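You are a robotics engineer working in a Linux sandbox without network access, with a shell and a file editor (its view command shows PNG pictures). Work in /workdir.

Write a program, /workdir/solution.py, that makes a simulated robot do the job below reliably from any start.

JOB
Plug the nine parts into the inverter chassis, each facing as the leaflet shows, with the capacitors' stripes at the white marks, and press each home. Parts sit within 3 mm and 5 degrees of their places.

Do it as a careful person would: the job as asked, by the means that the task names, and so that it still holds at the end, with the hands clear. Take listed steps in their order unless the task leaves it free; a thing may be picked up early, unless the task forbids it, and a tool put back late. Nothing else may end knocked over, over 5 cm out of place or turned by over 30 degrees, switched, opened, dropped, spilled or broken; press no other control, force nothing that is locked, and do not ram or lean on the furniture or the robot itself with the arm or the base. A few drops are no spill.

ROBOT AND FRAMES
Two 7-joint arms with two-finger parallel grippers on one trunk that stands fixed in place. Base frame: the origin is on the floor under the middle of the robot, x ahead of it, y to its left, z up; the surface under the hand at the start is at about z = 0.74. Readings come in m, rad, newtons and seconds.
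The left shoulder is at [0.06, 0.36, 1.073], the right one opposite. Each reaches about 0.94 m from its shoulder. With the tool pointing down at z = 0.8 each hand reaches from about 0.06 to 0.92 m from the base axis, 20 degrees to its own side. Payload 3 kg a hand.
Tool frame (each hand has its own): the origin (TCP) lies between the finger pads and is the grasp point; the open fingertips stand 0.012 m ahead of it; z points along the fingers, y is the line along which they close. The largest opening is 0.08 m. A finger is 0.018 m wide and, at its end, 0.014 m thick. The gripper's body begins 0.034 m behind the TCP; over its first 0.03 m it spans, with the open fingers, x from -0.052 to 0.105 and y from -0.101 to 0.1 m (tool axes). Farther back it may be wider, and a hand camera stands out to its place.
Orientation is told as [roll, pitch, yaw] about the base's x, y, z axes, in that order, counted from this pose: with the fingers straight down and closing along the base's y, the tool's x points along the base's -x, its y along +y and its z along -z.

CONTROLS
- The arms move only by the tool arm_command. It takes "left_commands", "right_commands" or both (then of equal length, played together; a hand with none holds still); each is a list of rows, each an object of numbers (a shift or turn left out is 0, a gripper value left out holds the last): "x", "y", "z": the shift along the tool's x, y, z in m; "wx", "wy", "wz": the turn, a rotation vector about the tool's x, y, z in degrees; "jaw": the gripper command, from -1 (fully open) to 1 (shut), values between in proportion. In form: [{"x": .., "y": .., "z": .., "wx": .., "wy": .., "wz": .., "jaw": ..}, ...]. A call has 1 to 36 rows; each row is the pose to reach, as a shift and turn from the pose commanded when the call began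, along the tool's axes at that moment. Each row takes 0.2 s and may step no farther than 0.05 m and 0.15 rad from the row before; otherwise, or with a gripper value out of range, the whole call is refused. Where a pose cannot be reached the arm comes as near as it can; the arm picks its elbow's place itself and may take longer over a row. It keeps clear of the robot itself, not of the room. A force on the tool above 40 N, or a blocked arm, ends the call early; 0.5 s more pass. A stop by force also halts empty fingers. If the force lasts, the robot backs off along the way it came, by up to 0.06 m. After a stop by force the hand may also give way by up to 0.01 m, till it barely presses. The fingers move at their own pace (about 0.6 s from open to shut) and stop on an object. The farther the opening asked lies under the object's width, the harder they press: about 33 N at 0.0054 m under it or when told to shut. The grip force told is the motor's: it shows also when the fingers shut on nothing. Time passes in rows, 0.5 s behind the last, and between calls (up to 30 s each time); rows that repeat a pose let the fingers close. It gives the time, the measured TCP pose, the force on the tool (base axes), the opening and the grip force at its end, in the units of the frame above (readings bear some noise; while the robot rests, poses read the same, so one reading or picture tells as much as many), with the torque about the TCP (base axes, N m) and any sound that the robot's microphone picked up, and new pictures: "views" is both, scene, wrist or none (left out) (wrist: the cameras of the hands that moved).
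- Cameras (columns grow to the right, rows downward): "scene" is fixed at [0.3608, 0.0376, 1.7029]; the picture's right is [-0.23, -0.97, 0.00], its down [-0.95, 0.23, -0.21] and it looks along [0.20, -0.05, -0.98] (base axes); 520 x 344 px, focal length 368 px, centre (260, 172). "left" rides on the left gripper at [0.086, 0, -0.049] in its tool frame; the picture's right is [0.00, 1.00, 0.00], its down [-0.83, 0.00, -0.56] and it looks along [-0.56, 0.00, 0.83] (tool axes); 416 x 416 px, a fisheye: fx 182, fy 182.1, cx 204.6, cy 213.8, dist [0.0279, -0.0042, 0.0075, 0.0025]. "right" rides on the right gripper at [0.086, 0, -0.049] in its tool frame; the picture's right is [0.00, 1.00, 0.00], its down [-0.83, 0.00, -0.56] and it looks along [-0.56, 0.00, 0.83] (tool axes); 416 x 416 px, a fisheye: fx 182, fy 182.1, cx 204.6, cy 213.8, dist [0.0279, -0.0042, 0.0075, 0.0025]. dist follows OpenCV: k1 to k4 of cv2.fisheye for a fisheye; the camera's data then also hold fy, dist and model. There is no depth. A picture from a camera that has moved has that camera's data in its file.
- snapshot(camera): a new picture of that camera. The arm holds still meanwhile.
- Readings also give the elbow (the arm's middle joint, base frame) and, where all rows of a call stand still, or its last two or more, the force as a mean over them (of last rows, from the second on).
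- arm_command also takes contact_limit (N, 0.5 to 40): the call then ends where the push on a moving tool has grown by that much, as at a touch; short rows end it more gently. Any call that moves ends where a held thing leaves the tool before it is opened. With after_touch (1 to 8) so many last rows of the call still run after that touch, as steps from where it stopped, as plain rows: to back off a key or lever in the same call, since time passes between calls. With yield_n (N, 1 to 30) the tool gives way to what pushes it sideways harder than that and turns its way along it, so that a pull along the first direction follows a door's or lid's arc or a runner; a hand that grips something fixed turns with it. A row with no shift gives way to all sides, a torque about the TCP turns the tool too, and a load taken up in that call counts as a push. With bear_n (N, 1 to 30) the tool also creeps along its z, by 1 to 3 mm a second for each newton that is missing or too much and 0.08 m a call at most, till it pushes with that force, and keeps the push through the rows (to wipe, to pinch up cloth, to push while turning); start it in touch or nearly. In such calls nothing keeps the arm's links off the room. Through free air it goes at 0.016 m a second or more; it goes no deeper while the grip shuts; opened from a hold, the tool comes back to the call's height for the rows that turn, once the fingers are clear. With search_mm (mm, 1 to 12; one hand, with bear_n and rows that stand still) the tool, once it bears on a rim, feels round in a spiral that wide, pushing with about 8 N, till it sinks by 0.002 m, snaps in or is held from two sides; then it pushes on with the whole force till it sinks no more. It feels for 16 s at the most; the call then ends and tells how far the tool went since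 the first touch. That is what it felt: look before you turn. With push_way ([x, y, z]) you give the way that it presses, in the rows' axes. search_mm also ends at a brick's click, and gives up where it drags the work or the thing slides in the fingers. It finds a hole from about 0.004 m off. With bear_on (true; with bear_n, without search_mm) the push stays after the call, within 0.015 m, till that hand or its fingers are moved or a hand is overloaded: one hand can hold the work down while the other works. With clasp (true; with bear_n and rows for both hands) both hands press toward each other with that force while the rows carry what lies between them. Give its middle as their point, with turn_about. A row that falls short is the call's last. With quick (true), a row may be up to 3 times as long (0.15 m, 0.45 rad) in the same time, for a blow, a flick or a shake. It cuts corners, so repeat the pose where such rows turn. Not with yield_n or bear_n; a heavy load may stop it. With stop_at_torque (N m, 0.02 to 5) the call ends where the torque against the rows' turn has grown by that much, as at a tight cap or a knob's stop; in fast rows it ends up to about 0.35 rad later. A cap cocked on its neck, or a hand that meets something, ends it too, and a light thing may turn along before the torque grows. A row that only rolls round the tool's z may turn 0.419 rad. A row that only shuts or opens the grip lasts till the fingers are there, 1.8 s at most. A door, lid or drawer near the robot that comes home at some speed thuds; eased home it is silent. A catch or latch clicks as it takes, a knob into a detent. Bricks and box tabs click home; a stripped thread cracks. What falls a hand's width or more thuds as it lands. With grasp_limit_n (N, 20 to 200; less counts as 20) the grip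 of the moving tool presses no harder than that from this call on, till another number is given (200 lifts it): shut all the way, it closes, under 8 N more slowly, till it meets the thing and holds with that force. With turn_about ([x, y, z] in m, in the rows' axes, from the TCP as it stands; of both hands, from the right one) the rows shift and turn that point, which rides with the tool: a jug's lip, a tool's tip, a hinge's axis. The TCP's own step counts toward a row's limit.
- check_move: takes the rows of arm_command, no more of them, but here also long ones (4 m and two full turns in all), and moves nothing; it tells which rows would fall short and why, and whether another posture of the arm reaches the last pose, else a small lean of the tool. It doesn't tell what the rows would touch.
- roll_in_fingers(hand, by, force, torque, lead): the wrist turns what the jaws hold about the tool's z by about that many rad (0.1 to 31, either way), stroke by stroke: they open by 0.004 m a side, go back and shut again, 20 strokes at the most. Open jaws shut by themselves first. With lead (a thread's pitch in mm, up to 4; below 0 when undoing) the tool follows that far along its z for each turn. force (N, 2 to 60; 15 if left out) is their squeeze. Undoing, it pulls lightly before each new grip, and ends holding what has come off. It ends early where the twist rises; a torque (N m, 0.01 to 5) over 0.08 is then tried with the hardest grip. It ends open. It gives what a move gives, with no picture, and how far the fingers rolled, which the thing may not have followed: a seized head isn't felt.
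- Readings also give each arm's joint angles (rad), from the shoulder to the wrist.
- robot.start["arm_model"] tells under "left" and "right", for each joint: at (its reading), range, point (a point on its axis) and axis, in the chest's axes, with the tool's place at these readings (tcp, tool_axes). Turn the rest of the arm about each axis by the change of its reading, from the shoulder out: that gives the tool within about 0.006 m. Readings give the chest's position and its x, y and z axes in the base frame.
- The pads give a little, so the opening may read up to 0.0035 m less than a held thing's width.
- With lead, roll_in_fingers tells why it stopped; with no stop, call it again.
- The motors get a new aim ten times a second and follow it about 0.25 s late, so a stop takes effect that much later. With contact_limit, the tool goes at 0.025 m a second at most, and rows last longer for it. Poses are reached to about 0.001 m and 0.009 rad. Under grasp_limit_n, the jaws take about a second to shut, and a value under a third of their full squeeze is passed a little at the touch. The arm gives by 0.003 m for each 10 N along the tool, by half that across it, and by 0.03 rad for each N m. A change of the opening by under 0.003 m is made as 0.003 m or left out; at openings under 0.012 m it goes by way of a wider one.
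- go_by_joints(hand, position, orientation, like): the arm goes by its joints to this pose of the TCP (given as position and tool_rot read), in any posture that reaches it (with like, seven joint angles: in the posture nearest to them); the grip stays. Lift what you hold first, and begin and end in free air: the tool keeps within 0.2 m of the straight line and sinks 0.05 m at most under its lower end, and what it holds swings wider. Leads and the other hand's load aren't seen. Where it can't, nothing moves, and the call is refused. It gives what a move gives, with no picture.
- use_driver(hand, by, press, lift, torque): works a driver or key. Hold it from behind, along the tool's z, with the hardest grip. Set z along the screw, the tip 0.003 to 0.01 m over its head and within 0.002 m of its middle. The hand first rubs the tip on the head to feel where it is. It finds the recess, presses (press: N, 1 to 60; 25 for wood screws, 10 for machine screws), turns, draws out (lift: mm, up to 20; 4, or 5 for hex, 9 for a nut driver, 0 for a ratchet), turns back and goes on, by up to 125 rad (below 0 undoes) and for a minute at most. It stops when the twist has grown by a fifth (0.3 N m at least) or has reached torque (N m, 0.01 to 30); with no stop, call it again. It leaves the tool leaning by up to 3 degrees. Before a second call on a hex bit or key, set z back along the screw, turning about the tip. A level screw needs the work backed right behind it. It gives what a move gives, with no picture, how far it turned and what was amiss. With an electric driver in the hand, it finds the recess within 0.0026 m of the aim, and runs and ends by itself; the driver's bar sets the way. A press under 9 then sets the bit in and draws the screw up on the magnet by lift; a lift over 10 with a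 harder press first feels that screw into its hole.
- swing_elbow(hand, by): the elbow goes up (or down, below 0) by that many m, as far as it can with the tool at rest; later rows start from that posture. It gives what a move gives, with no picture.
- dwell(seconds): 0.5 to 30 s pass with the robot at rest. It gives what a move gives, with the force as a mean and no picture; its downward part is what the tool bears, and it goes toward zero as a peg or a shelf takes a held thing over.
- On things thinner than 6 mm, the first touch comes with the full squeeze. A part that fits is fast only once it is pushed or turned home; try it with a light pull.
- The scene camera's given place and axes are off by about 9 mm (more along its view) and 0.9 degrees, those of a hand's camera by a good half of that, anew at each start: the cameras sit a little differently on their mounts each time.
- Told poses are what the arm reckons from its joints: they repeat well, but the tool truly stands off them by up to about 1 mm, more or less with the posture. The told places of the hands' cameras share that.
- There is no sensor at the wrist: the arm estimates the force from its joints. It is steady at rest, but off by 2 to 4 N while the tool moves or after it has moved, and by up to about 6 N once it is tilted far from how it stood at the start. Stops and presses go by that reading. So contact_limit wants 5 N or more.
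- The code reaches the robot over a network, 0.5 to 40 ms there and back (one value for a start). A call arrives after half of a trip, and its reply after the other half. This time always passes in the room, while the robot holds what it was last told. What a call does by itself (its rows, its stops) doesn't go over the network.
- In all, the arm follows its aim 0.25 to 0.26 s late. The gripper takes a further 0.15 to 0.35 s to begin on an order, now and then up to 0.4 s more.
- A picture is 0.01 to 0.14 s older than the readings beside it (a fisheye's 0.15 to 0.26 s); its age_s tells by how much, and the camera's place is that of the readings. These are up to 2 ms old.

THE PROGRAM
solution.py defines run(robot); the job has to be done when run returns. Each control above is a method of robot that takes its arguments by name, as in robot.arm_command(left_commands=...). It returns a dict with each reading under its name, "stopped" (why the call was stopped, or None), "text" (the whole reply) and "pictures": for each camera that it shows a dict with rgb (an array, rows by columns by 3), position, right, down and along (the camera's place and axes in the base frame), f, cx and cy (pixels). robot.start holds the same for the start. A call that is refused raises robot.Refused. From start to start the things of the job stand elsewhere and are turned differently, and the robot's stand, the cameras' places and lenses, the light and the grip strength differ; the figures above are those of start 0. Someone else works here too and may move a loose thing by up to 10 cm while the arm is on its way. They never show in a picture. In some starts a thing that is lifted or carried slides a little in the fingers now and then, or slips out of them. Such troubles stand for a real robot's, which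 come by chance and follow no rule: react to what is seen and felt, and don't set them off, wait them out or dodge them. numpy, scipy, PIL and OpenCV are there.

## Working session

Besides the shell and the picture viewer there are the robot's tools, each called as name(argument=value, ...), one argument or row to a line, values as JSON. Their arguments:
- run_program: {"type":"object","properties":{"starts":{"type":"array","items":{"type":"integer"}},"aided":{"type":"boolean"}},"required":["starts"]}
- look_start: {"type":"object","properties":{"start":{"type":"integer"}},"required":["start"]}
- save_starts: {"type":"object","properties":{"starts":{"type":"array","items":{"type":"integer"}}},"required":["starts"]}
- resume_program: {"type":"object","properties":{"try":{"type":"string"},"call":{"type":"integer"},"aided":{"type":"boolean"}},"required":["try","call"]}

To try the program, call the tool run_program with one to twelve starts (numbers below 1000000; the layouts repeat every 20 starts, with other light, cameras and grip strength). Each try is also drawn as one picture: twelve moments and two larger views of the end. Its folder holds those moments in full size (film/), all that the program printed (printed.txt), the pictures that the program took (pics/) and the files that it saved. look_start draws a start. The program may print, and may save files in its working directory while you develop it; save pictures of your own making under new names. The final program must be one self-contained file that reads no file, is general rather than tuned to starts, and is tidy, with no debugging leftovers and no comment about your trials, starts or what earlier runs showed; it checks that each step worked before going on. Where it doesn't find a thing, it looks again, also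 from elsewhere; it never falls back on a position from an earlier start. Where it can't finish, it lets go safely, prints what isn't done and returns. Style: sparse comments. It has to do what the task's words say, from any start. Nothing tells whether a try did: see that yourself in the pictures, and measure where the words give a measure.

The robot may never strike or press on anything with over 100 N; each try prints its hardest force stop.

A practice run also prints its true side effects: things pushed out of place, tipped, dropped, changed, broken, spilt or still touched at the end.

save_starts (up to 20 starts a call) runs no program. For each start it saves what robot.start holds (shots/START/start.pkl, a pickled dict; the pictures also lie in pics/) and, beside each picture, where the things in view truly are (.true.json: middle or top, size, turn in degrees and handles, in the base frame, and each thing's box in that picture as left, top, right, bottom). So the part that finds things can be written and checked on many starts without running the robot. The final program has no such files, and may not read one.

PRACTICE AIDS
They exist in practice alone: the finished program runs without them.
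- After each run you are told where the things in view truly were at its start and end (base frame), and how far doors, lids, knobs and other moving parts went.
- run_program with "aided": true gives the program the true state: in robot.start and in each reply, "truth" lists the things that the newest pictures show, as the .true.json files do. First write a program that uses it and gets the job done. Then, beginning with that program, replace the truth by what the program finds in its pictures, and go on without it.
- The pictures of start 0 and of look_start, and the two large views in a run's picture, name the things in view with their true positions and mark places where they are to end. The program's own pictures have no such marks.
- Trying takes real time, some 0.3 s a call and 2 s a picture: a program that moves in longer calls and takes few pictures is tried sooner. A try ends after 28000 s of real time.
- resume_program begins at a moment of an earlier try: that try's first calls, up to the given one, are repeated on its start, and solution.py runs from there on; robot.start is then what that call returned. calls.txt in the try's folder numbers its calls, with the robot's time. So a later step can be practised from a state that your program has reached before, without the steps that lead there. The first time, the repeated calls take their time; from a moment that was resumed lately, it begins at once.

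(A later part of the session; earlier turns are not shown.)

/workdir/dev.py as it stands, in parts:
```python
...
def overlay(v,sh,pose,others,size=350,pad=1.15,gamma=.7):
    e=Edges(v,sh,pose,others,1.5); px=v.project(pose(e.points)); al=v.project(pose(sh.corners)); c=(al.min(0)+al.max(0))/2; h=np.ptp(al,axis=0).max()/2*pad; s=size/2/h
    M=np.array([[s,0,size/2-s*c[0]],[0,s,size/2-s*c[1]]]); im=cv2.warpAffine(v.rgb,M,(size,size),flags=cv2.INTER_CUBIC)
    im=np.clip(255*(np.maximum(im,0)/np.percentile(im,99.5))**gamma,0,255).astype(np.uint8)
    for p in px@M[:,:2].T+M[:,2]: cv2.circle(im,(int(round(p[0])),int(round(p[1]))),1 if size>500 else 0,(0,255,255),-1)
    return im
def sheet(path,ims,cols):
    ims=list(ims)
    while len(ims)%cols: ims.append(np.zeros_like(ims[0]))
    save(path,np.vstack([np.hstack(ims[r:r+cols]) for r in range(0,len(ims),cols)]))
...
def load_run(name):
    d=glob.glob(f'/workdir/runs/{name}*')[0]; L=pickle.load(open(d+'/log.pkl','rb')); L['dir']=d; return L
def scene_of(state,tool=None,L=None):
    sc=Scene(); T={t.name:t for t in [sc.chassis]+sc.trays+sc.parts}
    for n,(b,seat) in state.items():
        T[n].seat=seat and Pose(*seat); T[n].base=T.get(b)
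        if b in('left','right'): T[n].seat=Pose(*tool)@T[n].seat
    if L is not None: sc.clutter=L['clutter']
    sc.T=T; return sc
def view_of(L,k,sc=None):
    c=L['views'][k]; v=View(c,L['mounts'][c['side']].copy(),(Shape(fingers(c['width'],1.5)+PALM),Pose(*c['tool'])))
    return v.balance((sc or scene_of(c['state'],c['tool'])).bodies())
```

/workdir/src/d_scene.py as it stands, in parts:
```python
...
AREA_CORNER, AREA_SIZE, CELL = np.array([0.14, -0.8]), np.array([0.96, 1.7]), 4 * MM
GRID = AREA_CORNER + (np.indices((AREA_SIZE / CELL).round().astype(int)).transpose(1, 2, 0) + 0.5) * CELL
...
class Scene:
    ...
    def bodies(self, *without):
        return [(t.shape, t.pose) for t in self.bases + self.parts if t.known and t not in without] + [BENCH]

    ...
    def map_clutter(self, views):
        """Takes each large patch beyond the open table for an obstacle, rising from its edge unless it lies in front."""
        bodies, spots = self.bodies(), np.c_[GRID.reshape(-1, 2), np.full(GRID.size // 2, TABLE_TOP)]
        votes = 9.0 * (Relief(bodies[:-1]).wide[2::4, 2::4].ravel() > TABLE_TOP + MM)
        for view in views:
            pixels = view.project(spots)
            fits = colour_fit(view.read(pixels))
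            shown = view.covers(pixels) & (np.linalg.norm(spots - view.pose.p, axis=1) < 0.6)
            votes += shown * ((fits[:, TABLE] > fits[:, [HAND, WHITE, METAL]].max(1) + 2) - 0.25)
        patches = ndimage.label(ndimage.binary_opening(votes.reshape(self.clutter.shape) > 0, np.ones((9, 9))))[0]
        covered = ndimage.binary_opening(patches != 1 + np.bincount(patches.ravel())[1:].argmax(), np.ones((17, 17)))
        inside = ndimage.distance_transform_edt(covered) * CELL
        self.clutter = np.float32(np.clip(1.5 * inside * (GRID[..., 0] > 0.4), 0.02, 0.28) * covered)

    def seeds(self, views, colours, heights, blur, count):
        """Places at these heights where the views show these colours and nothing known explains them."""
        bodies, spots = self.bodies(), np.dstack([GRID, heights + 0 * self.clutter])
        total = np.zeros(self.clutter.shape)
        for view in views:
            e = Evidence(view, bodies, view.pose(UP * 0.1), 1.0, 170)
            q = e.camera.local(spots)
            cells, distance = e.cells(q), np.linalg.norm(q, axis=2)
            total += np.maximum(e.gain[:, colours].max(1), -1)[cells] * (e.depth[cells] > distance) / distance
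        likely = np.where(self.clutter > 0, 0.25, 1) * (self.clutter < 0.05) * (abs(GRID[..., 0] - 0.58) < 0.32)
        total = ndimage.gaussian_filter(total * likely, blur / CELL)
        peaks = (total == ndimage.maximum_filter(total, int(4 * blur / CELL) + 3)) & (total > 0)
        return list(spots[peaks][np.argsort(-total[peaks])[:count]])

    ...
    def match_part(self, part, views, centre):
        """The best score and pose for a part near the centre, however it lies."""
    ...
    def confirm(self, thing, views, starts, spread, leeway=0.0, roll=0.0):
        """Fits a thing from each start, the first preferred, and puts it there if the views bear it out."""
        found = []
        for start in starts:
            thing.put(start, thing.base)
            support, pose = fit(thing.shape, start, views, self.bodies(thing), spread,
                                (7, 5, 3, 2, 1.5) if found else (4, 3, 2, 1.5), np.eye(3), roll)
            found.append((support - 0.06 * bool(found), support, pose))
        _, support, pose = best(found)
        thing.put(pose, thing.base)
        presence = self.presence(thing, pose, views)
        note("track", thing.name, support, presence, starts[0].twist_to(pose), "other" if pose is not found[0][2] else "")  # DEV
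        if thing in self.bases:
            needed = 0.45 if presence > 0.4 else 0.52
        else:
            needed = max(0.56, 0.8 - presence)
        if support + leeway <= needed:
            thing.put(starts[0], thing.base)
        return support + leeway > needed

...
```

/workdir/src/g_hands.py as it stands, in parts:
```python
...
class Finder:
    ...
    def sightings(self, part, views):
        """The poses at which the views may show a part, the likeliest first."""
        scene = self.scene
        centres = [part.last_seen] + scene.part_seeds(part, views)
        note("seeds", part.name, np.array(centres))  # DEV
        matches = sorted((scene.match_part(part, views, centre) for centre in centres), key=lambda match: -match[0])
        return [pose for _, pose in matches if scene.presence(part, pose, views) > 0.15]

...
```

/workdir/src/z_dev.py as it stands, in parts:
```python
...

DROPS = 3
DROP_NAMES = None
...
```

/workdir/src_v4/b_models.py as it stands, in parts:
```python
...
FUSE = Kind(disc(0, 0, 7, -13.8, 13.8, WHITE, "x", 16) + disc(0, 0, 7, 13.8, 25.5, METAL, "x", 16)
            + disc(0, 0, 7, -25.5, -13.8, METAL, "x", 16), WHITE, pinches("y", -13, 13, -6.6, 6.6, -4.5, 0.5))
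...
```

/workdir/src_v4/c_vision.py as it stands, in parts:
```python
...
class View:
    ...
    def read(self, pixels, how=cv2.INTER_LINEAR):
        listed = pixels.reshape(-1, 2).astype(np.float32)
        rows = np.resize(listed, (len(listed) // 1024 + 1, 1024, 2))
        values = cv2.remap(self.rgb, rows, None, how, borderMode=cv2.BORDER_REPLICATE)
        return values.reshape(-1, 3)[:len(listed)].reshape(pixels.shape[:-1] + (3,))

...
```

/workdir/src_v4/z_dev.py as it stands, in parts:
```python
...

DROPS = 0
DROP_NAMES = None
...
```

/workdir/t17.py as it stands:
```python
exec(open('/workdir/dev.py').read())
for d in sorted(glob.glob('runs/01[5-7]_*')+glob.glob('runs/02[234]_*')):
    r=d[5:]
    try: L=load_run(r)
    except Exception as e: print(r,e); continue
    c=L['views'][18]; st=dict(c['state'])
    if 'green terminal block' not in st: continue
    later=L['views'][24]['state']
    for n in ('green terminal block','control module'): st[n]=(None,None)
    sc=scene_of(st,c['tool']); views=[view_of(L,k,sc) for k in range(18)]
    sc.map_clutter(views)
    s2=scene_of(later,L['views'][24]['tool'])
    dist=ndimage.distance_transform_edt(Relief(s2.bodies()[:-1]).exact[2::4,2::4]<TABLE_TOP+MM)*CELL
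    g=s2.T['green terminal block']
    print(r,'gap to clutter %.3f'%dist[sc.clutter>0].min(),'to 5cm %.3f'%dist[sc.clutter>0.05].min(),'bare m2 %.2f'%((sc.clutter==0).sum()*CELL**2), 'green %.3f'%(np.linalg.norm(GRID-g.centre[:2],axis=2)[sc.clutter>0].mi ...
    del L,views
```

```bash
cd /workdir && cat src/a_geom.py src/b_models.py
```

```text
"""Plugs the nine parts into the inverter chassis, in the leaflet's order."""
import collections
import functools
import itertools

import cv2
import numpy as np
from scipy import ndimage
from scipy.spatial import ConvexHull
from scipy.spatial.transform import Rotation

MM = 0.001
UP = np.array([0.0, 0.0, 1.0])


# ---------------------------------------------------------------- geometry

def turn(vector):
    return Rotation.from_rotvec(vector).as_matrix()


def turn_vector(matrix):
    return Rotation.from_matrix(matrix).as_rotvec()


def about(axis, degrees):
    return turn(np.radians(degrees) * np.eye(3)["xyz".index(axis)])


def unit(v):
    return v / (np.linalg.norm(v, axis=-1, keepdims=True) + 1e-12)


def aligning(a, b):
    """The shortest turn that takes direction a to direction b."""
    axis = np.cross(a, b)
    if np.linalg.norm(axis) < 1e-6:
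        axis = np.cross(a, np.eye(3)[np.argmin(abs(a))])
    return turn(unit(axis) * np.arccos(np.clip(a @ b, -1, 1)))


class Pose:
    def __init__(self, p=(0, 0, 0), R=None):
        self.p = np.array(p, float)
        self.R = np.eye(3) if R is None else np.array(R, float)

    def __matmul__(self, other):
        return Pose(self(other.p), self.R @ other.R)

    def __call__(self, points):
        return np.asarray(points) @ self.R.T + self.p

    def local(self, points):
        return (np.asarray(points) - self.p) @ self.R

    def inverse(self):
        return Pose(-self.p @ self.R, self.R.T)

    def shifted(self, by):
        return Pose(self.p + by, self.R)

    def nudged(self, twist):
        return self @ Pose(twist[:3], turn(twist[3:]))

    def twist_to(self, other):
        return np.r_[self.local(other.p), turn_vector(self.R.T @ other.R)]

    def is_near(self, other, distance, degrees):
        twist = self.twist_to(other)
        return np.linalg.norm(twist[:3]) < distance and np.linalg.norm(twist[3:]) < np.radians(degrees)

    @property
    def yaw(self):
        return np.degrees(np.arctan2(self.R[1, 0], self.R[0, 0]))

    @property
    def tilt(self):
        return np.degrees(np.arccos(np.clip(self.R[2, 2], -1, 1)))


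def flat(x, y, z, yaw=0.0):
    return Pose((x, y, z), about("z", yaw))


HALF_TURN = flat(0, 0, 0, 180)


class Prism:
    """A convex outline (mm, anticlockwise) drawn out along an axis."""

    def __init__(self, outline, low, high, colour, axis="z"):
        outline = np.array(outline, float)
        n = len(outline)
        order = {"z": [0, 1, 2], "x": [2, 0, 1], "y": [1, 2, 0]}[axis]
        side = unit(np.roll(outline, -1, 0) - outline)
        corners = np.r_[np.c_[outline, np.full(n, low)], np.c_[outline, np.full(n, high)]]
        normals = np.r_[np.c_[side[:, 1], -side[:, 0], np.zeros(n)], [-UP, UP]]
        self.corners, self.normals, self.colour = corners[:, order] * MM, normals[:, order], colour
        self.offsets = (self.corners @ self.normals.T).max(0)
        self.centre = self.corners.mean(0)
        self.radius = np.linalg.norm(self.corners - self.centre, axis=1).max()
        i = np.arange(n)
        j = (i + 1) % n
        self.edges = np.r_[np.c_[i, j, i, np.full(n, n)], np.c_[i + n, j + n, i, np.full(n, n + 1)],
                           np.c_[j, j + n, i, j]]

    def distance(self, points):
        return (points @ self.normals.T - self.offsets).max(-1)

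    def skin(self, step):
        """Points on the faces, with the normal and the area that each stands for."""
        points, normals, areas = [], [], []
        for normal, offset in zip(self.normals, self.offsets):
            face = self.corners[abs(self.corners @ normal - offset) < 1e-7]
            u = unit(face[1] - face[0])
            axes = np.array([u, np.cross(normal, u)])
            low, span = (face @ axes.T).min(0), np.ptp(face @ axes.T, axis=0)
            count = np.maximum(1, np.round(span / step)).astype(int)
            cells = (np.indices(count).reshape(2, -1).T + 0.5) / count * span + low
            cells = cells @ axes + normal * offset
            cells = cells[self.distance(cells) < 1e-7]
            points.append(cells)
            normals.append(np.tile(normal, (len(cells), 1)))
            areas.append(np.full(len(cells), np.prod(span / count)))
        return np.concatenate(points), np.concatenate(normals), np.concatenate(areas)


def box(x0, x1, y0, y1, z0, z1, colour):
    return [Prism([(x0, y0), (x1, y0), (x1, y1), (x0, y1)], z0, z1, colour)]


def block(x, y, length, width, z0, z1, colour):
    return box(x - length / 2, x + length / 2, y - width / 2, y + width / 2, z0, z1, colour)


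def circle(x, y, radius, sides):
    a = (np.arange(sides) + 0.5) * 2 * np.pi / sides
    return np.c_[x + radius * np.cos(a), y + radius * np.sin(a)]


def disc(x, y, radius, low, high, colour, axis="z", sides=24):
    return [Prism(circle(x, y, radius, sides), low, high, colour, axis)]


def walls(outer, inner, z0, z1, colour):
    return [Prism([inner[i - 1], outer[i - 1], outer[i], inner[i]], z0, z1, colour) for i in range(len(outer))]


def frame(x, y, outer, inner, z0, z1, colour):
    signs = np.array([(-1, -1), (1, -1), (1, 1), (-1, 1)]) / 2
    return walls((x, y) + signs * outer, (x, y) + signs * inner, z0, z1, colour)


class Shape:
    def __init__(self, prisms):
        self.prisms = prisms
        self.corners = np.concatenate([p.corners for p in prisms])
        self.centres = np.array([p.centre for p in prisms])
        self.radii = np.array([p.radius for p in prisms])
        self.centre = (self.corners.min(0) + self.corners.max(0)) / 2
        self.radius = np.linalg.norm(self.corners - self.centre, axis=1).max()
        self.ends = np.concatenate([p.corners[p.edges[:, :2]] for p in prisms])
        self.sides = np.concatenate([p.normals[p.edges[:, 2:]] for p in prisms])
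        self.skins = {}

    def distance(self, points):
        return np.min([p.distance(points) for p in self.prisms], axis=0)

    def skin(self, step):
        """Outer surface as points, normals, areas and colours."""
        if step not in self.skins:
            parts = [p.skin(step) + (p.colour,) for p in self.prisms]
            points, normals, areas = (np.concatenate([s[k] for s in parts]) for k in range(3))
            colours = np.concatenate([np.full(len(s[0]), s[3]) for s in parts])
            bare = self.distance(points + normals * 2e-5) > 0
            self.skins[step] = points[bare], normals[bare], areas[bare], colours[bare]
        return self.skins[step]


def cast(bodies, origin, rays):
    """First hits of rays on (shape, pose) bodies: depth, body, colour and normal."""
    count = len(rays)
    depth, which = np.full(count, 9.0), np.full(count, -1)
    colour, normal = np.zeros(count, int), np.zeros((count, 3))
    for k, (shape, pose) in enumerate(bodies):
        o, d = pose.local(origin), rays @ pose.R
        to = shape.centres - o
        along = to @ d.T
        reach = ((to ** 2).sum(1) - shape.radii ** 2)[:, None]
        near = (reach < 0) | ((along > 0) & (along ** 2 > reach))
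        for i in np.flatnonzero(near.any(1)):
            prism, some = shape.prisms[i], np.flatnonzero(near[i])
            slope = d[some] @ prism.normals.T + 1e-15
            t = (prism.offsets - prism.normals @ o) / slope
            entries = np.where(slope < 0, t, -9.0)
            enter = entries.max(1)
            hit = (enter > 0) & (enter < np.where(slope > 0, t, 9.0).min(1)) & (enter < depth[some])
            some = some[hit]
            depth[some], which[some], colour[some] = enter[hit], k, prism.colour
            normal[some] = prism.normals[entries[hit].argmax(1)] @ pose.R.T
    return depth, which, colour, normal


# ---------------------------------------------------------------- the things and the hand (sizes in mm)

HAND, TABLE, TRAY, PINK, BOARD, BLACK, WHITE, METAL, COPPER, GREEN, ORANGE, YELLOW, BLUE, RED = range(14)
# Each colour in full light, then the range of its saturation and of its brightness in shade and glare.
PALETTE, SATURATIONS, LIGHTS = np.split(np.array([
    (150, 150, 145, 0.02, 0.10, 50, 230), (150, 178, 160, 0.10, 0.145, 55, 205), (62, 62, 62, -0.02, 0.02, 26, 105),
    (210, 155, 155, 0.20, 0.35, 42, 220), (30, 90, 50, 0.12, 0.85, 32, 170), (55, 55, 53, 0.00, 0.08, 8, 90),
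    (225, 222, 208, 0.02, 0.12, 85, 290), (170, 168, 158, -0.04, 0.12, 70, 290), (190, 130, 70, 0.30, 0.85, 15, 170),
    (75, 165, 95, 0.38, 0.90, 28, 170), (195, 102, 36, 0.70, 1.35, 30, 180), (205, 163, 24, 0.70, 1.10, 45, 180),
    (40, 60, 110, 0.20, 0.75, 25, 130), (120, 22, 18, 0.70, 1.55, 20, 90)]), [3, 5], axis=1)
TABLE_TOP = 0.74
BOARD_TOP = TABLE_TOP + 40.7 * MM


def clips(x, y, outer, inner, gap, z0, z1, colour):
    prisms = []
    for k in (-1, 1):
        prisms += block(x + k * (outer[0] + inner[0]) / 4, y, (outer[0] - inner[0]) / 2, outer[1], z0, z1, colour)
        for j in (-1, 1):
            prisms += block(x + k * (inner[0] + gap) / 4, y + j * (outer[1] + inner[1]) / 4,
                            (inner[0] - gap) / 2, (outer[1] - inner[1]) / 2, z0, z1, colour)
    return prisms


def capacitor_socket(x, y):
    return (walls(circle(x, y, 21.3, 24), circle(x, y, 18.1, 24), 0, 15, BLACK)
            + frame(x, y, (21, 31), (3.2, 14), 0, 6, BLACK) + box(x - 5.1, x + 5.1, y - 21.7, y - 18.8, 2, 15.3, WHITE))


def tray(nests):
    return Shape(block(0, 0, 179, 199, 0, 5, TRAY) + frame(0, 0, (180, 200), (175.6, 195.6), 0, 11, TRAY) + nests)


CHASSIS = Shape(
    block(0, 0, 230, 150, -1.6, 0, BOARD) + block(0, 0, 226, 146, -40.7, -1.6, METAL)
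    + frame(34, 48, (30, 22), (20.6, 12.6), 0, 8, BLACK) + frame(-8, -50, (38.7, 13.7), (32.5, 7), 0, 8, BLACK)
    + frame(8, -2, (42.7, 11), (36.5, 4.8), 0, 8, BLACK) + frame(74, -2, (42.7, 11), (36.5, 4.8), 0, 8, BLACK)
    + frame(88, 48, (35.4, 15), (29.4, 8.6), 0, 9, ORANGE) + frame(-88, -52, (25.2, 14.8), (19.2, 8.6), 0, 9, GREEN)
    + capacitor_socket(-82, 46) + capacitor_socket(-24, 46)
    + block(-72, -6, 56, 19.6, 0, 4.6, BLACK) + clips(-72, -6, (56, 19.6), (51.6, 15.2), 30, 4.6, 15, COPPER)
    + sum((block(56 + 14 * k, -50, 10, 15, 0, 4, BLACK) for k in range(4)), []))
MODULE_TRAY = tray(
    frame(-40, 60, (37.5, 29), (22, 14), 5, 14.7, PINK) + frame(40, 60, (45.6, 25), (30, 10), 5, 14.7, PINK)
    + frame(-40, 0, (53, 21.5), (37, 6), 5, 14.7, PINK) + frame(40, 0, (53, 21.5), (37, 6), 5, 14.7, PINK)
    + frame(0, -60, (49.3, 24), (33.3, 8.3), 5, 14.7, PINK))
CAPACITOR_TRAY = tray(
    frame(-38, 50, (19.3, 29.3), (3.5, 15), 5, 12, PINK) + frame(38, 50, (19.3, 29.3), (3.5, 15), 5, 12, PINK)
    + frame(-42, -45, (35.7, 25.9), (19.4, 8.8), 5, 15, PINK)
    + block(30, -46, 58.5, 22.5, 5, 13.2, PINK) + clips(30, -46, (58.5, 22.5), (54, 15), 31.2, 13.2, 18, PINK))
BENCH = Shape(block(0, 0, 4000, 4000, -10, 0, TABLE)), flat(0.5, 0, TABLE_TOP)


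def pinches(axes, x0, x1, y0, y1, z0, z1, azimuth=0):
    """A box that can be gripped along each of these axes, as its frame with y across the fingers and its size."""
    frames = {"x": about("z", -90), "y": np.eye(3), "z": about("x", 90)}
    low, high = np.array([x0, y0, z0]), np.array([x1, y1, z1])
    return [(Pose((low + high) / 2 * MM, about("z", azimuth) @ frames[axis]), abs((high - low) @ frames[axis]).round(2))
            for axis in axes]


class Kind:
    """A sort of part.

    Marks tell the front of a shape that is alike both ways round: their xs, y and z, the way up and down
    to the plain face, and their least contrast.
    """

    def __init__(self, prisms, colour, holds, marks=None):
        self.shape, self.colour, self.holds, self.marks = Shape(prisms), colour, holds, marks
        points, _, areas, _ = self.shape.skin(3 * MM)
        middle = np.average(points, axis=0, weights=areas)
        planes = ConvexHull(self.shape.corners).equations
        normals, heights = planes[:, :3], -planes[:, :3] @ middle - planes[:, 3]
        self.half_turns = [Pose(middle - about(axis, 180) @ middle, about(axis, 180)) for axis in "xyz"]
        self.rests, self.steady = [], []
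        for down in normals[np.argsort(normals[:, 2])]:
            if any(-rest[2] @ down > 0.995 for rest in self.rests):
                continue
            rest = aligning(-down, UP)
            plumbs = np.r_[[-UP], np.c_[circle(0, 0, 0.1, 8), -np.ones(8)]] @ rest
            stays = normals[(plumbs @ normals.T / heights).argmax(1)] @ down > 0.999
            if stays[0] or down[2] < -0.999:
                self.rests.append(rest)
            if stays.all():
                self.steady.append(rest)


def terminal_block(poles, length, plug, colour):
    prisms = block(0, 0, length, 15.7, 8.3, 28.3, colour) + block(0, 0, plug, 8.2, 0, 8.3, colour)
    places = (np.arange(poles) - (poles - 1) / 2) * 10.2
    for x in places:
        prisms += disc(x, 0, 3.2, 28.3, 28.4, METAL, sides=10) + box(x - 3, x + 3, -7.95, -7.85, 13, 21, BLACK)
    return Kind(prisms, colour, pinches("yx", -length / 2, length / 2, -8, 8, 8, 28),
                (np.r_[places - 1.5, places, places + 1.5], 8, 17, 6, 0.13))


def stripe(radius, half_angle, z0, z1):
    a = np.radians(np.linspace(-half_angle, half_angle, 5) - 90)
    return [Prism(radius * np.c_[np.cos(a), np.sin(a)], z0, z1, WHITE)]


FUSE = Kind(disc(0, 0, 7, -13.8, 13.8, WHITE, "x", 16) + disc(0, 0, 7, 13.8, 25.5, METAL, "x", 16)
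            + disc(0, 0, 7, -25.5, -13.8, METAL, "x", 16), WHITE, pinches("y", -13, 13, -6.6, 6.6, -4.5, 0.5))
GREEN_BLOCK = terminal_block(2, 22, 18.8, GREEN)
ORANGE_BLOCK = terminal_block(3, 32.2, 29, ORANGE)
MODULE = Kind(block(0, 0, 56, 32, 12.7, 14.4, BLUE) + block(0, 0, 32, 6.7, 0, 7, BLACK)
              + block(0, 0, 40, 13.5, 7, 12.7, BLACK) + box(-16.8, 8.6, -10.7, 10.7, 14.4, 25, METAL)
              + box(17.9, 25.8, -6.9, 6.9, 14.4, 20.4, WHITE), BLUE,
              pinches("y", -16.5, 8.5, -10.9, 10.9, 14.5, 25) + pinches("xy", -28, 28, -16, 16, 10, 16))
CARD = Kind(box(-21.8, 21.8, 3.3, 4.9, 13.3, 47.2, RED) + block(0, 0, 36, 4.4, 0, 7.4, BLACK)
            + block(0, 0, 43.8, 9.8, 7.4, 13.3, BLACK) + box(-18.8, 2.8, -6, 3.3, 31.6, 45, BLACK)
            + box(6.6, 17.5, -0.8, 3.3, 34.6, 42.2, WHITE) + box(-3.7, 8.8, 2, 3.3, 18.9, 22.2, BLACK), RED,
            pinches("y", -18.8, 2.8, -6, 4.9, 31.6, 45) + pinches("x", -21.8, 21.8, 1.1, 7.1, 13, 47)
            + pinches("x", -21.8, 21.8, -4.9, 4.9, 7, 14) + pinches("z", -18, 2.8, -5, 2.2, 0, 45))
RELAY = Kind(block(0, 0, 28.4, 21.4, 7.4, 40.7, YELLOW) + block(-9, 0, 2, 12, 0, 7.4, COPPER)
             + block(9, 0, 2, 12, 0, 7.4, COPPER), YELLOW,
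             pinches("yx", -14.25, 14.25, -10.8, 10.8, 8, 41), (range(-10, 11), 10.8, 26.3, 4, 0.045))
CAPACITOR = Kind(disc(0, 0, 17.3, 5, 49.8, BLUE) + disc(0, 0, 12.1, 49.8, 50.2, METAL)
                 + block(0, -5, 2.5, 2.5, 0, 5, METAL) + block(0, 5, 2.5, 2.5, 0, 5, METAL)
                 + stripe(17.55, 24.4, 12.1, 47.8) + box(-5.6, 5.6, -16.4, -12.5, 49.8, 50.3, WHITE), BLUE,
                 [pinches("y", -4, 4, -17.3, 17.3, 5, 50, azimuth)[0] for azimuth in range(0, 180, 15)])

# In the leaflet's order: name, kind, tray, place in the tray, place on the chassis.
LEAFLET = [
    ("fuse", FUSE, CAPACITOR_TRAY, (30, -46, 19.7), (-72, -6, 11.7)),
    ("green terminal block", GREEN_BLOCK, CAPACITOR_TRAY, (-42, -45, 7), (-88, -52, 0.7)),
    ("orange terminal block", ORANGE_BLOCK, MODULE_TRAY, (40, 60, 7), (88, 48, 0.7)),
    ("control module", MODULE, MODULE_TRAY, (0, -60, 7), (-8, -50, 0.7)),
    ("first driver card", CARD, MODULE_TRAY, (-40, 0, 7), (8, -2, 0.7)),
    ("second driver card", CARD, MODULE_TRAY, (40, 0, 7), (74, -2, 0.7)),
    ("relay", RELAY, MODULE_TRAY, (-40, 60, 7), (34, 48, 0.7)),
    ("first capacitor", CAPACITOR, CAPACITOR_TRAY, (38, 50, 7), (-82, 46, 0.7)),
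    ("second capacitor", CAPACITOR, CAPACITOR_TRAY, (-38, 50, 7), (-24, 46, 0.7))]


def fingers(opening, extra=0.0):
    prisms = []
    for k in (1, -1):
        for half, outline in ((9, [(0, -6), (13.5, -6), (13.5, 12), (0, 12)]),
                              (10.5, [(9, -36), (26, -36), (26, -27), (13.5, -6), (4, -6)])):
            outline = np.array(outline, float)
            outline += np.sign(outline - outline.mean(0)) * extra + (opening / MM / 2, 0)
            prisms.append(Prism((outline * (k, 1))[::k], -half - extra, half + extra, HAND, "x"))
    return prisms


PALM = block(0, 0, 60, 210, -100, -32, HAND)
HOUSING = Shape([Prism([(-115, -31), (-34, -20), (-34, 20), (-115, 31)], -103, 103, HAND, "y"),
                 Prism([(-100, 25), (-88, 25), (-46, 84), (-46, 98), (-68, 112), (-86, 92)], -14, 14, HAND, "y")]
                + box(-54, -20, -17, 17, -80, -44, HAND) + disc(0, 0, 48, -200, -110, HAND, sides=8))
```

```bash
cd /workdir && cat src/e_arm.py; cat ov.py vs.py
```

```text
# ---------------------------------------------------------------- the arms

DOWN = np.diag([-1.0, 1.0, -1.0])
WIDE_OPEN = 0.08
WRIST_POINTS = 0.07 * np.r_[[-UP], np.c_[circle(0, 0, 0.7, 8), np.full(8, -0.7)], np.c_[circle(0, 0, 1, 8), np.zeros(8)]]


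class Trouble(Exception):
    """A step didn't go as it should."""


def attitude(R):
    """A tool's lean, as a turn vector, and its spin about its own axis."""
    lean = aligning(UP, -R[:, 2])
    return turn_vector(lean), np.radians(Pose(R=lean.T @ R @ DOWN).yaw)


def lean_of(turns):
    return np.arccos(np.clip(-turns[..., 2, 2], -1, 1))


def jaw_for(opening):
    return 1 - 2 * min(opening, WIDE_OPEN) / WIDE_OPEN


def wrapped(angle):
    return (angle + np.pi) % (2 * np.pi) - np.pi


class Arm:
    def __init__(self, robot, side):
        self.robot, self.side, self.sign = robot, side, 1 if side == "left" else -1
        model = robot.start["arm_model"][side]
        self.shoulder = np.add(robot.start["chest position"], model["point"][0])
        self.roll_middle, self.roll_span = np.mean(model["range"][6]), np.ptp(model["range"][6]) / 2
        self.rest_pose = Pose((0.40, 0.50 * self.sign, 1.03), DOWN)
        self.easy_joints = [0, 0, 0, 2.3, 0, 0.9, 0]
        self.reply, self.mount, self.tangled, self.idle_force = robot.start, np.zeros(6), False, 0.0

    def reading(self, name):
        return np.array(self.reply[f"{self.side}_{name}"], float)

    @property
    def pose(self):
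        return Pose(self.reading("position"), Rotation.from_euler("xyz", self.reading("tool_rot")).as_matrix() @ DOWN)

    @property
    def width(self):
        return float(self.reading("width"))

    def view(self, picture):
        return View(picture, self.mount, (Shape(fingers(self.width, 1.5) + PALM), self.pose))

    def posture(self, places, turns):
        """Roughly, with the elbow up: the reach, the wrist's bend and place, the last joint's angle from its middle."""
        pointing = turns[..., 2]
        back = places - 0.207 * pointing - self.shoulder
        reach = np.linalg.norm(back, axis=-1)
        ahead, aside = unit(back), unit(np.cross(UP, back))
        span = np.clip(reach - 0.07, 0.2, 0.715)[..., None]
        dip = np.arccos((span ** 2 + 0.393 ** 2 - 0.327 ** 2) / (2 * 0.393 * span)) + 0.21
        hinge = np.cross(np.cos(dip) * ahead + np.sin(dip) * np.cross(aside, ahead), pointing)
        bend = (hinge * aside).sum(-1)
        hinge = hinge + 0.15 * aside
        wrist = back + self.shoulder + 0.088 * unit(np.cross(hinge, pointing))
        roll = self.sign * np.arctan2(-(hinge * turns[..., 0]).sum(-1), (hinge * turns[..., 1]).sum(-1))
        return reach, bend, wrist, wrapped(roll - self.roll_middle)

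    @property
    def roll(self):
        return self.posture(self.pose.p, self.pose.R)[3]

    def wrist_gaps(self, relief, places, turns):
        return relief.gaps(relief.wide, self.posture(places, turns)[2][:, None] + WRIST_POINTS)

    def strain(self, places, turns):
        """A cost for how awkward tool poses are."""
        reach, bend, _, roll = self.posture(places, turns)
        lean = lean_of(turns)
        excess = [(reach - 0.70) / 0.045, (0.40 - reach) / 0.04, (0.1 - bend) / 0.15,
                  (abs(roll) - self.roll_span + 0.5 + 0.3 * lean) / 0.25]
        return (np.maximum(excess, 0) ** 2).sum(0) + reach + (lean / 0.5) ** 2 + 0.02 * abs(roll)

    def facing(self, place, roll):
        """The upright tool pose at a place with the last joint so many degrees from its middle."""
        x, y, _ = place - self.shoulder
        return Pose(place, turn(UP * (np.arctan2(y, x) + self.sign * (self.roll_middle + np.radians(roll)))) @ DOWN)

    def route(self, a, b, pace, swing):
        """Tool poses on the way from a to b, wide of the shoulder and spinning the way that the last joint allows."""
        (lean_a, spin_a), (lean_b, spin_b) = attitude(a.R), attitude(b.R)
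        line = np.linspace(a.p, b.p, 41) - self.shoulder
        radii = np.linalg.norm(line[:, :2], axis=1)
        line[:, :2] *= np.maximum(min(0.38, radii[0], radii[-1]) / radii, 1)[:, None]
        way = np.r_[0, np.cumsum(np.linalg.norm(np.diff(line, axis=0), axis=1) + 1e-9)]

        def poses(spin, count):
            share = np.linspace(0, 1, count + 1)[:, None]
            return (self.shoulder + np.hstack([np.interp(share * way[-1], way, column) for column in line.T]),
                    turn(lean_a + share * (lean_b - lean_a)) @ turn((spin_a + share * spin) * UP) @ DOWN)

        spin, leaning = wrapped(spin_b - spin_a), np.linalg.norm(lean_b - lean_a)
        if abs(spin) + leaning + 5 * np.linalg.norm(b.p[:2] - a.p[:2]) > 0.2:
            spin = min((spin + lap * 2 * np.pi for lap in (0, 1, -1)),
                       key=lambda s: abs(np.unwrap(self.posture(*poses(s, 24))[3])).max() + 0.01 * abs(s))
        steps = max(way[-1] / pace, (abs(spin) + leaning) / swing)
        return tuple(column[1:] for column in poses(spin, int(steps) + 1))

    def path(self, stations, pace, swing):
        legs = zip([self.pose] + stations, stations)
        return [[Pose(*pose) for pose in zip(*self.route(a, b, pace, swing))] for a, b in legs]

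    def rows(self, poses):
        start, rows, swing = self.pose, [], np.zeros(3)
        for pose in poses:
            twist = start.twist_to(pose)
            swing = min(twist[3:], twist[3:] - 2 * np.pi * unit(twist[3:]), key=lambda w: np.linalg.norm(w - swing))
            rows.append(dict(zip(("x", "y", "z", "wx", "wy", "wz"), np.r_[twist[:3], np.degrees(swing)].tolist())))
        return rows

    def call(self, control, **arguments):
        try:
            self.reply = control(**arguments)
        except self.robot.Refused as refusal:
            self.tangled = True
            raise Trouble(f"the {self.side} arm refuses: {refusal}") from None
        return self.reply

    def command(self, rows, **options):
        return self.call(self.robot.arm_command, **{f"{self.side}_commands": rows}, **options)

    def can_follow(self, stations):
        rows = self.rows(sum(self.path(stations, 0.3, 0.5), []))
        try:
            text = self.robot.check_move(**{f"{self.side}_commands": rows[:36]})["text"]
        except self.robot.Refused:
            note("refused")  # DEV
            return False
        note("check", len(rows), text)  # DEV
        return "would fall short" not in text

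    def follow(self, stations, opening=None, **options):
        """Moves through the stations, pausing at each; gives why it stopped early, if it did."""
        poses = sum((leg + leg[-1:] for leg in self.path(stations, 0.035, 0.12)), [])
        while poses:
            rows = self.rows(poses[:35])
            rows = list(itertools.takewhile(lambda row: np.linalg.norm([row["wx"], row["wy"], row["wz"]]) < 175, rows))
            if opening is not None:
                rows[0]["jaw"] = jaw_for(opening)
            if self.command(rows + rows[-1:], **options)["stopped"]:
                return self.reply["stopped"]
            poses = poses[len(rows):]
        return None

    def move(self, stations, opening=None, within=6 * MM, **options):
        """Moves through the stations and makes sure of reaching the last."""
        for _ in range(3):
            stopped = self.follow(stations, opening, **options)
            if stopped:
                raise Trouble(f"the {self.side} arm {stopped}")
            if self.pose.is_near(stations[-1], within, 1.2):
                return
            note("miss", self.pose.twist_to(stations[-1]))  # DEV
            if not self.pose.is_near(stations[-1], 0.025, 12):
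                break
            stations = stations[-1:]
        if not self.pose.is_near(stations[-1], within + 2 * MM, 2.3):
            self.tangled = True
            raise Trouble(f"the {self.side} arm doesn't reach its aim")

    def untangle(self):
        """Rises and goes to rest by the joints, in an easy posture."""
        self.follow([self.pose.shifted(max(self.rest_pose.p[2] - self.pose.p[2], 0) * UP)])
        if self.pose.p[2] > TABLE_TOP + 0.2:
            self.call(self.robot.go_by_joints, hand=self.side, position=self.rest_pose.p.tolist(),
                      orientation=[0, 0, 0], like=self.easy_joints)
        self.tangled = False

    def set_jaws(self, opening):
        self.command([{"jaw": jaw_for(opening)}])

    def press(self, force, **options):
        """Bears straight down with a force, then eases off; true if something snapped home."""
        down = (-self.pose.R[2]).tolist()
        reply = self.command([{}] * 6, bear_n=force, push_way=down, **options)
        note("press", force, reply["t"], reply.get("heard"), self.reading("wrist_force"), reply["stopped"])  # DEV
        if np.linalg.norm(self.reading("wrist_force")) > 7:
            self.command([{}] * 6, bear_n=1, push_way=down)
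        return "snap" in str(reply.get("heard"))

    def pull(self):
        """Draws up a little; if that meets resistance, goes back and is false."""
        start = self.pose
        self.follow([start.shifted(8 * MM * UP)])
        free = self.reading("wrist_force")[2] > self.idle_force - 5
        note("pull", free, self.reading("wrist_force"), self.idle_force)  # DEV
        if not free:
            self.follow([start], contact_limit=20)
        return free
# ov.py OUT RUN:view:part ... overlays with the state before and after that view
exec(open('/workdir/dev.py').read())
ims=[]
for a in sys.argv[2:]:
    r,k,name=a.split(':'); k=int(k); L=load_run(r); c=L['views'][k]
    sc=scene_of(c['state'],c['tool']); v=view_of(L,k,sc); name=[n for n in sc.T if name in n][0]; t=sc.T[name]
    if c['state'][name][0] in('left','right'):
        t.base=type('A',(Arm,),{'pose':Pose(*c['tool']),'__init__':lambda s:None})(); t.seat=Pose(*c['state'][name][1])
    ims.append(overlay(v,t.shape,t.pose,sc.bodies(t),400,1.5))
    if t in sc.bases: sc.track_base(t,[v],1)
    elif t.held: sc.track_held(t,v)
    else:
        if t.base is not None: sc.track_base(t.base,[v],1)
        t.undisturbed=t.base is t.holder and t.nest.is_near(t.seat,3*MM,5); sc.track_part(t,[v],1)
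    print(NOTES[-1][7:]); ims.append(overlay(v,t.shape,t.pose,sc.bodies(t),400,1.5))
sheet('/workdir/v/'+sys.argv[1]+'.png',ims,4 if len(ims)>2 else 2)
# vs.py OUT RUN k k k ... plain views
exec(open('/workdir/dev.py').read())
L=load_run(sys.argv[2]); ims=[]
for k in map(int,sys.argv[3:]):
    im=np.array(L['views'][k]['rgb']).copy(); cv2.putText(im,f"v{k} t{L['views'][k]['t']}",(4,16),0,.5,(255,255,0),1); ims.append(im)
sheet('/workdir/v/'+sys.argv[1]+'.png',ims,4)
```

```bash
cd /workdir && cat > t19.py <<'EOF'
exec(open('/workdir/dev.py').read())
L=load_run('024_start98'); ims=[]
for k in (30,51,129):
    c=L['views'][k]; sc=scene_of(c['state'],c['tool'],L); p=sc.T['fuse']
    views=[view_of(L,j,sc) for j in (k-2,k-1,k)]
    pose=sc.match_part(p,views,p.centre)[1]; print(pose.p,pose.yaw,pose.R[2], [ (v.pose.p.round(3)) for v in views][0])
    for v in views: ims.append(overlay(v,p.shape,pose,sc.bodies(p),330,1.8))
sheet('/workdir/v/f.png',ims,3)
EOF
OMP_NUM_THREADS=1 python3 t19.py; sed -n 304,325p runs/024_start98/notes.txt | cut -c1-200
```

```text
[0.56931744 0.09739415 0.74753042] 43.567854764019316 [-0.02109737  0.74974854 -0.66138645] [0.517 0.041 0.851]
[0.56948163 0.09698127 0.74747926] -137.5855266686799 [-0.00665251 -0.814725   -0.57980939] [0.648 0.094 0.852]
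[0.57108419 0.09780792 0.74892184] -135.7090811257689 [-0.00953989 -0.20387452 -0.97895054] [0.648 0.095 0.855]
 241.3 v129 track fuse 0.58 0.84 [0.2 -0.4 -0.4 | 0.07 -1.05 -0.04] 
 241.3 v129 found fuse [0.5707, 0.098, 0.7485] -135.75 0.51
 241.8 v129 plan fuse left 4.53 [-0.0025, 0.0, 0.0095] 10.51 9.96 13.20 23.20 chassis [0.5864, -0.0054, 0.7936] [-0.0, -0.0, 1.0] 
 241.8 v129 check 6 every row is in reach
 242.0 v130 track fuse 0.45 0.77 [-0.2 -0.4 -0.0 | 0.14 0.29 2.40] 
 242.0 v130 grip 12.60 [0.6 -0.7 -0.1 | -0.11 0.49 -0.33] [-0.1, 0.5, 0.5]
 242.4 v131 track chassis 0.82 0.73 [0.0 -1.3 0.9 | 0.01 0.22 -1.30] 
 242.6 v131 held fuse 0.76 [0.2 0.5 0.2 | -0.00 -0.69 -0.13] 0.76 [0.2 0.5 0.2 | -0.00 -0.69 -0.13] [0.76, 0.66, 0.45, 0.45, 0.12, 0.15]
 242.6 v131 press 30 863.30 snap [0.9, 0.7, 1.7] stopped in row 6 (left hand): it sank and bears again, or is held from two sides; the commanded pose is now the measured one
 242.6 v131 plug fuse True [-0.7 0.0 -0.5 | 0.07 0.36 0.74]
 243.0 v132 track chassis 0.82 0.75 [-0.1 0.6 1.2 | -0.03 0.22 0.48] 
 243.1 v132 track fuse 0.85 0.98 [0.3 0.2 0.4 | -0.12 1.10 0.43] 
 245.4 v132 plan green terminal block left 1.37 [-0.0, 0.0, 0.027] 1.03 0.22 16.00 26.00 chassis [0.6045, 0.0395, 0.783] [-0.0, -0.0, 1.0] 
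 245.4 v132 check 7 every row is in reach
 245.6 v133 track green terminal block 0.74 0.97 [-0.8 -0.2 0.0 | -0.77 -0.78 0.31] 
 245.6 v133 grip 15.00 [0.1 -0.6 0.4 | -0.08 -0.20 -0.04] [-1.8, -0.5, 0.3]
 245.7 v133 EVENT sabotage green terminal block 0.55 [0.5504, 0.1387, 0.8237]
 245.7 v133 TROUBLE green terminal block sabotage 
 245.7 v133 EVENT dropped green terminal block [0.5778, 0.0867, 0.8234]
 246.6 v136 track chassis 0.77 0.77 [0.5 0.4 0.5 | -0.03 0.27 -0.05] 
 247.1 v136 track capacitor tray 0.77 1.00 [-0.2 1.3 2.3 | 0.06 -0.24 0.16] 
 247.4 v136 seeds green terminal block [[0.5778, 0.0867, 0.8234], [0.558, 0.106, 0.748], [0.61, 0.018, 0.7898], [0.558, 0.034, 0.7898], [0.478, -0.014, 0.7898]]
```

View /workdir/v/f.png

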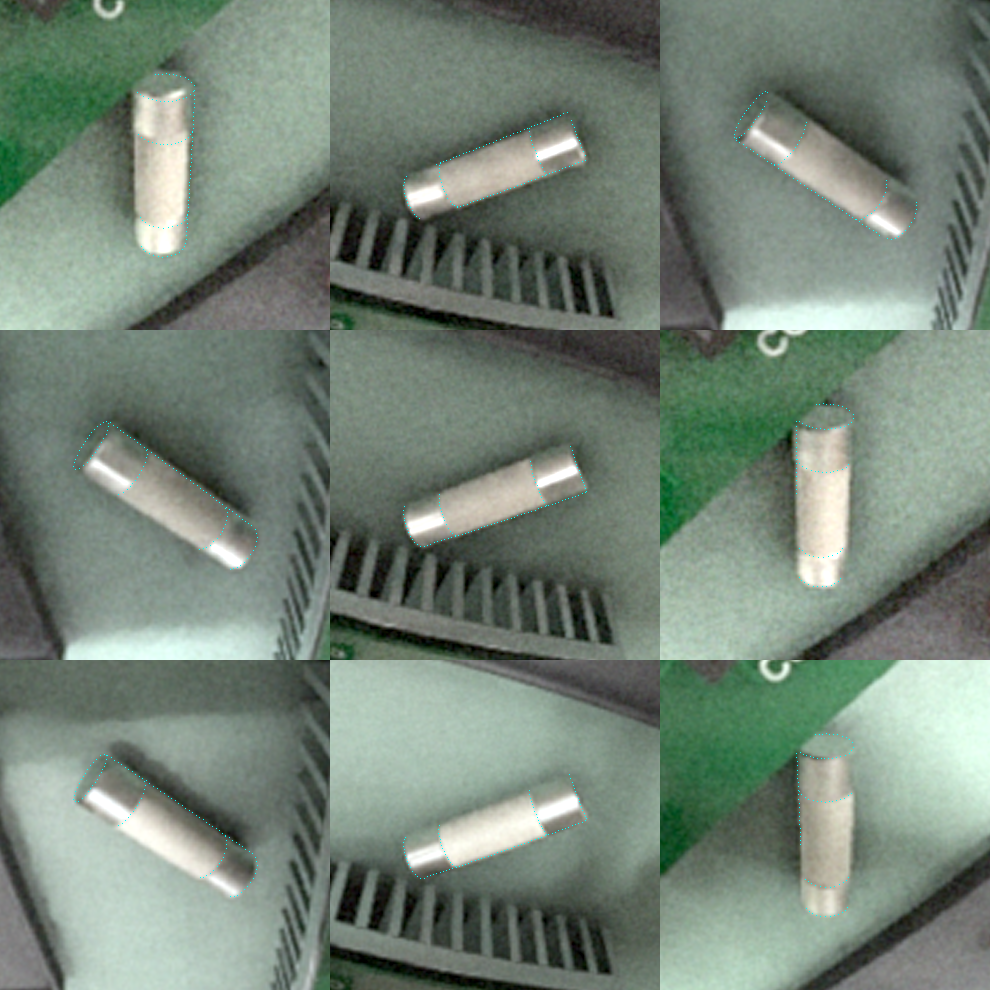

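```bash
cd /workdir && cat > t20.py <<'EOF'
exec(open('/workdir/dev.py').read())
import re
L=load_run('024_start98')
c=L['views'][18]; st=dict(c['state'])
for n in ('green terminal block','control module'): st[n]=(None,None)
sc=scene_of(st,c['tool']); sc.map_clutter([view_of(L,k,sc) for k in range(18)])
dist=ndimage.distance_transform_edt(sc.clutter==0)*CELL
lines=open(L['dir']+'/notes.txt').read().splitlines()
for i,l in enumerate(lines):
    m=re.match(r'\s*[\d.]+ v(\d+) track (fuse) ([\d.]+) (-?[\d.]+) \[',l)
    if not m or ' match ' not in lines[i-1]: continue
    k=int(m[1]); p=L['views'][k]['state']['fuse'][1][0]
    i,j=((p[:2]-AREA_CORNER)/CELL).astype(int)
    print(k,m[3],m[4],p.round(3),'clutter %.3f dist %.3f'%(sc.clutter[i,j],dist[i,j]))
EOF
OMP_NUM_THREADS=1 python3 t20.py
```

```text
30 0.43 0.92 [0.57  0.098 0.746] clutter 0.000 dist 0.200
33 0.29 0.27 [0.757 0.114 0.763] clutter 0.000 dist 0.012
36 0.40 0.90 [0.807 0.134 0.755] clutter 0.060 dist 0.000
39 0.41 0.99 [0.838 0.185 0.787] clutter 0.104 dist 0.000
45 0.34 0.99 [0.805 0.155 0.768] clutter 0.060 dist 0.000
48 0.36 0.99 [0.828 0.18  0.766] clutter 0.093 dist 0.000
51 0.41 0.91 [0.57  0.097 0.747] clutter 0.000 dist 0.200
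54 0.35 0.99 [0.735 0.244 0.765] clutter 0.020 dist 0.000
60 0.25 0.84 [ 0.792 -0.2    0.77 ] clutter 0.036 dist 0.000
63 0.24 0.62 [ 0.84  -0.218  0.766] clutter 0.108 dist 0.000
66 0.25 0.99 [ 0.745 -0.268  0.759] clutter 0.024 dist 0.000
69 0.15 0.86 [ 0.789 -0.106  0.75 ] clutter 0.036 dist 0.000
75 0.44 0.99 [0.721 0.323 0.757] clutter 0.000 dist 0.004
78 0.38 0.99 [0.735 0.305 0.762] clutter 0.020 dist 0.000
81 0.29 0.99 [0.805 0.127 0.775] clutter 0.060 dist 0.000
84 0.39 0.99 [0.863 0.176 0.785] clutter 0.141 dist 0.000
90 0.24 0.99 [ 0.726 -0.286  0.759] clutter 0.020 dist 0.000
93 0.20 0.91 [ 0.805 -0.113  0.75 ] clutter 0.060 dist 0.000
96 0.25 0.99 [ 0.828 -0.153  0.773] clutter 0.090 dist 0.000
99 0.35 1.00 [0.831 0.079 0.746] clutter 0.096 dist 0.000
105 0.29 0.59 [0.603 0.548 0.78 ] clutter 0.020 dist 0.000
108 0.00 0.00 [0.806 0.555 0.769] clutter 0.067 dist 0.000
114 0.25 1.00 [0.813 0.097 0.775] clutter 0.072 dist 0.000
117 0.25 0.99 [0.826 0.116 0.772] clutter 0.090 dist 0.000
120 0.23 1.00 [0.829 0.131 0.768] clutter 0.096 dist 0.000
123 0.29 0.85 [ 0.81  -0.08   0.752] clutter 0.066 dist 0.000
129 0.58 0.84 [0.571 0.098 0.746] clutter 0.000 dist 0.200
```

```bash
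cd /workdir && cp -r src src_v5 && python3 - <<'EOF'
import re
p='src/d_scene.py'; s=open(p).read()
s=s.replace('''        """Takes each large patch beyond the open table for an obstacle, rising from its edge unless it lies in front."""''',
'''        """Takes each large patch beyond the open table for an obstacle, which rises from its edge unless in front."""''')
s=s.replace('''    def seeds(self, views, colours, heights, blur, count):''','''    def by_clutter(self, place):
        return self.clutter[np.linalg.norm(GRID - place[:2], axis=2) < 0.025].any()

    def seeds(self, views, colours, heights, blur, count):''')
s=s.replace('''            needed = 0.45 if presence > 0.4 else 0.52
        else:''','''            needed = 0.45 if presence > 0.4 else 0.52
        elif thing.kind is FUSE and thing.base is None and presence > 0.7 and not self.by_clutter(pose.p):
            needed = 0.42  # its caps hardly show against the table
        else:''')
open(p,'w').write(s)
p='src/g_hands.py'; s=open(p).read()
s=s.replace('''        matches = sorted((scene.match_part(part, views, centre) for centre in centres), key=lambda match: -match[0])
''','''        matches = [scene.match_part(part, views, centre) for centre in centres]
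        matches.sort(key=lambda match: (scene.by_clutter(match[1].p), -match[0]))
''')
open(p,'w').write(s)
p='src/z_dev.py'; s=open(p).read()
s=s.replace('DROPS = 3','DROPS = 0')
open(p,'w').write(s)
EOF
diff -r src_v5 src; ./build.sh dev; OMP_NUM_THREADS=1 python3 t17.py 2>&1 | awk '{print $1, $NF}' | sort -k2 -n | head -8
```

```text
diff -r src_v5/d_scene.py src/d_scene.py
141c141
<         """Takes each large patch beyond the open table for an obstacle, rising from its edge unless it lies in front."""
---
>         """Takes each large patch beyond the open table for an obstacle, which rises from its edge unless in front."""
153a154,156
>     def by_clutter(self, place):
>         return self.clutter[np.linalg.norm(GRID - place[:2], axis=2) < 0.025].any()
> 
252a256,257
>         elif thing.kind is FUSE and thing.base is None and presence > 0.7 and not self.by_clutter(pose.p):
>             needed = 0.42  # its caps hardly show against the table
diff -r src_v5/g_hands.py src/g_hands.py
145c145,146
<         matches = sorted((scene.match_part(part, views, centre) for centre in centres), key=lambda match: -match[0])
---
>         matches = [scene.match_part(part, views, centre) for centre in centres]
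>         matches.sort(key=lambda match: (scene.by_clutter(match[1].p), -match[0]))
diff -r src_v5/z_dev.py src/z_dev.py
53c53
< DROPS = 3
---
> DROPS = 0
1951 solution.py
022_start89 0.105
015_start49 0.106
017_start69 0.107
016_start71 0.115
022_start91 0.118
015_start55 0.119
022_start95 0.119
022_start84 0.121
```

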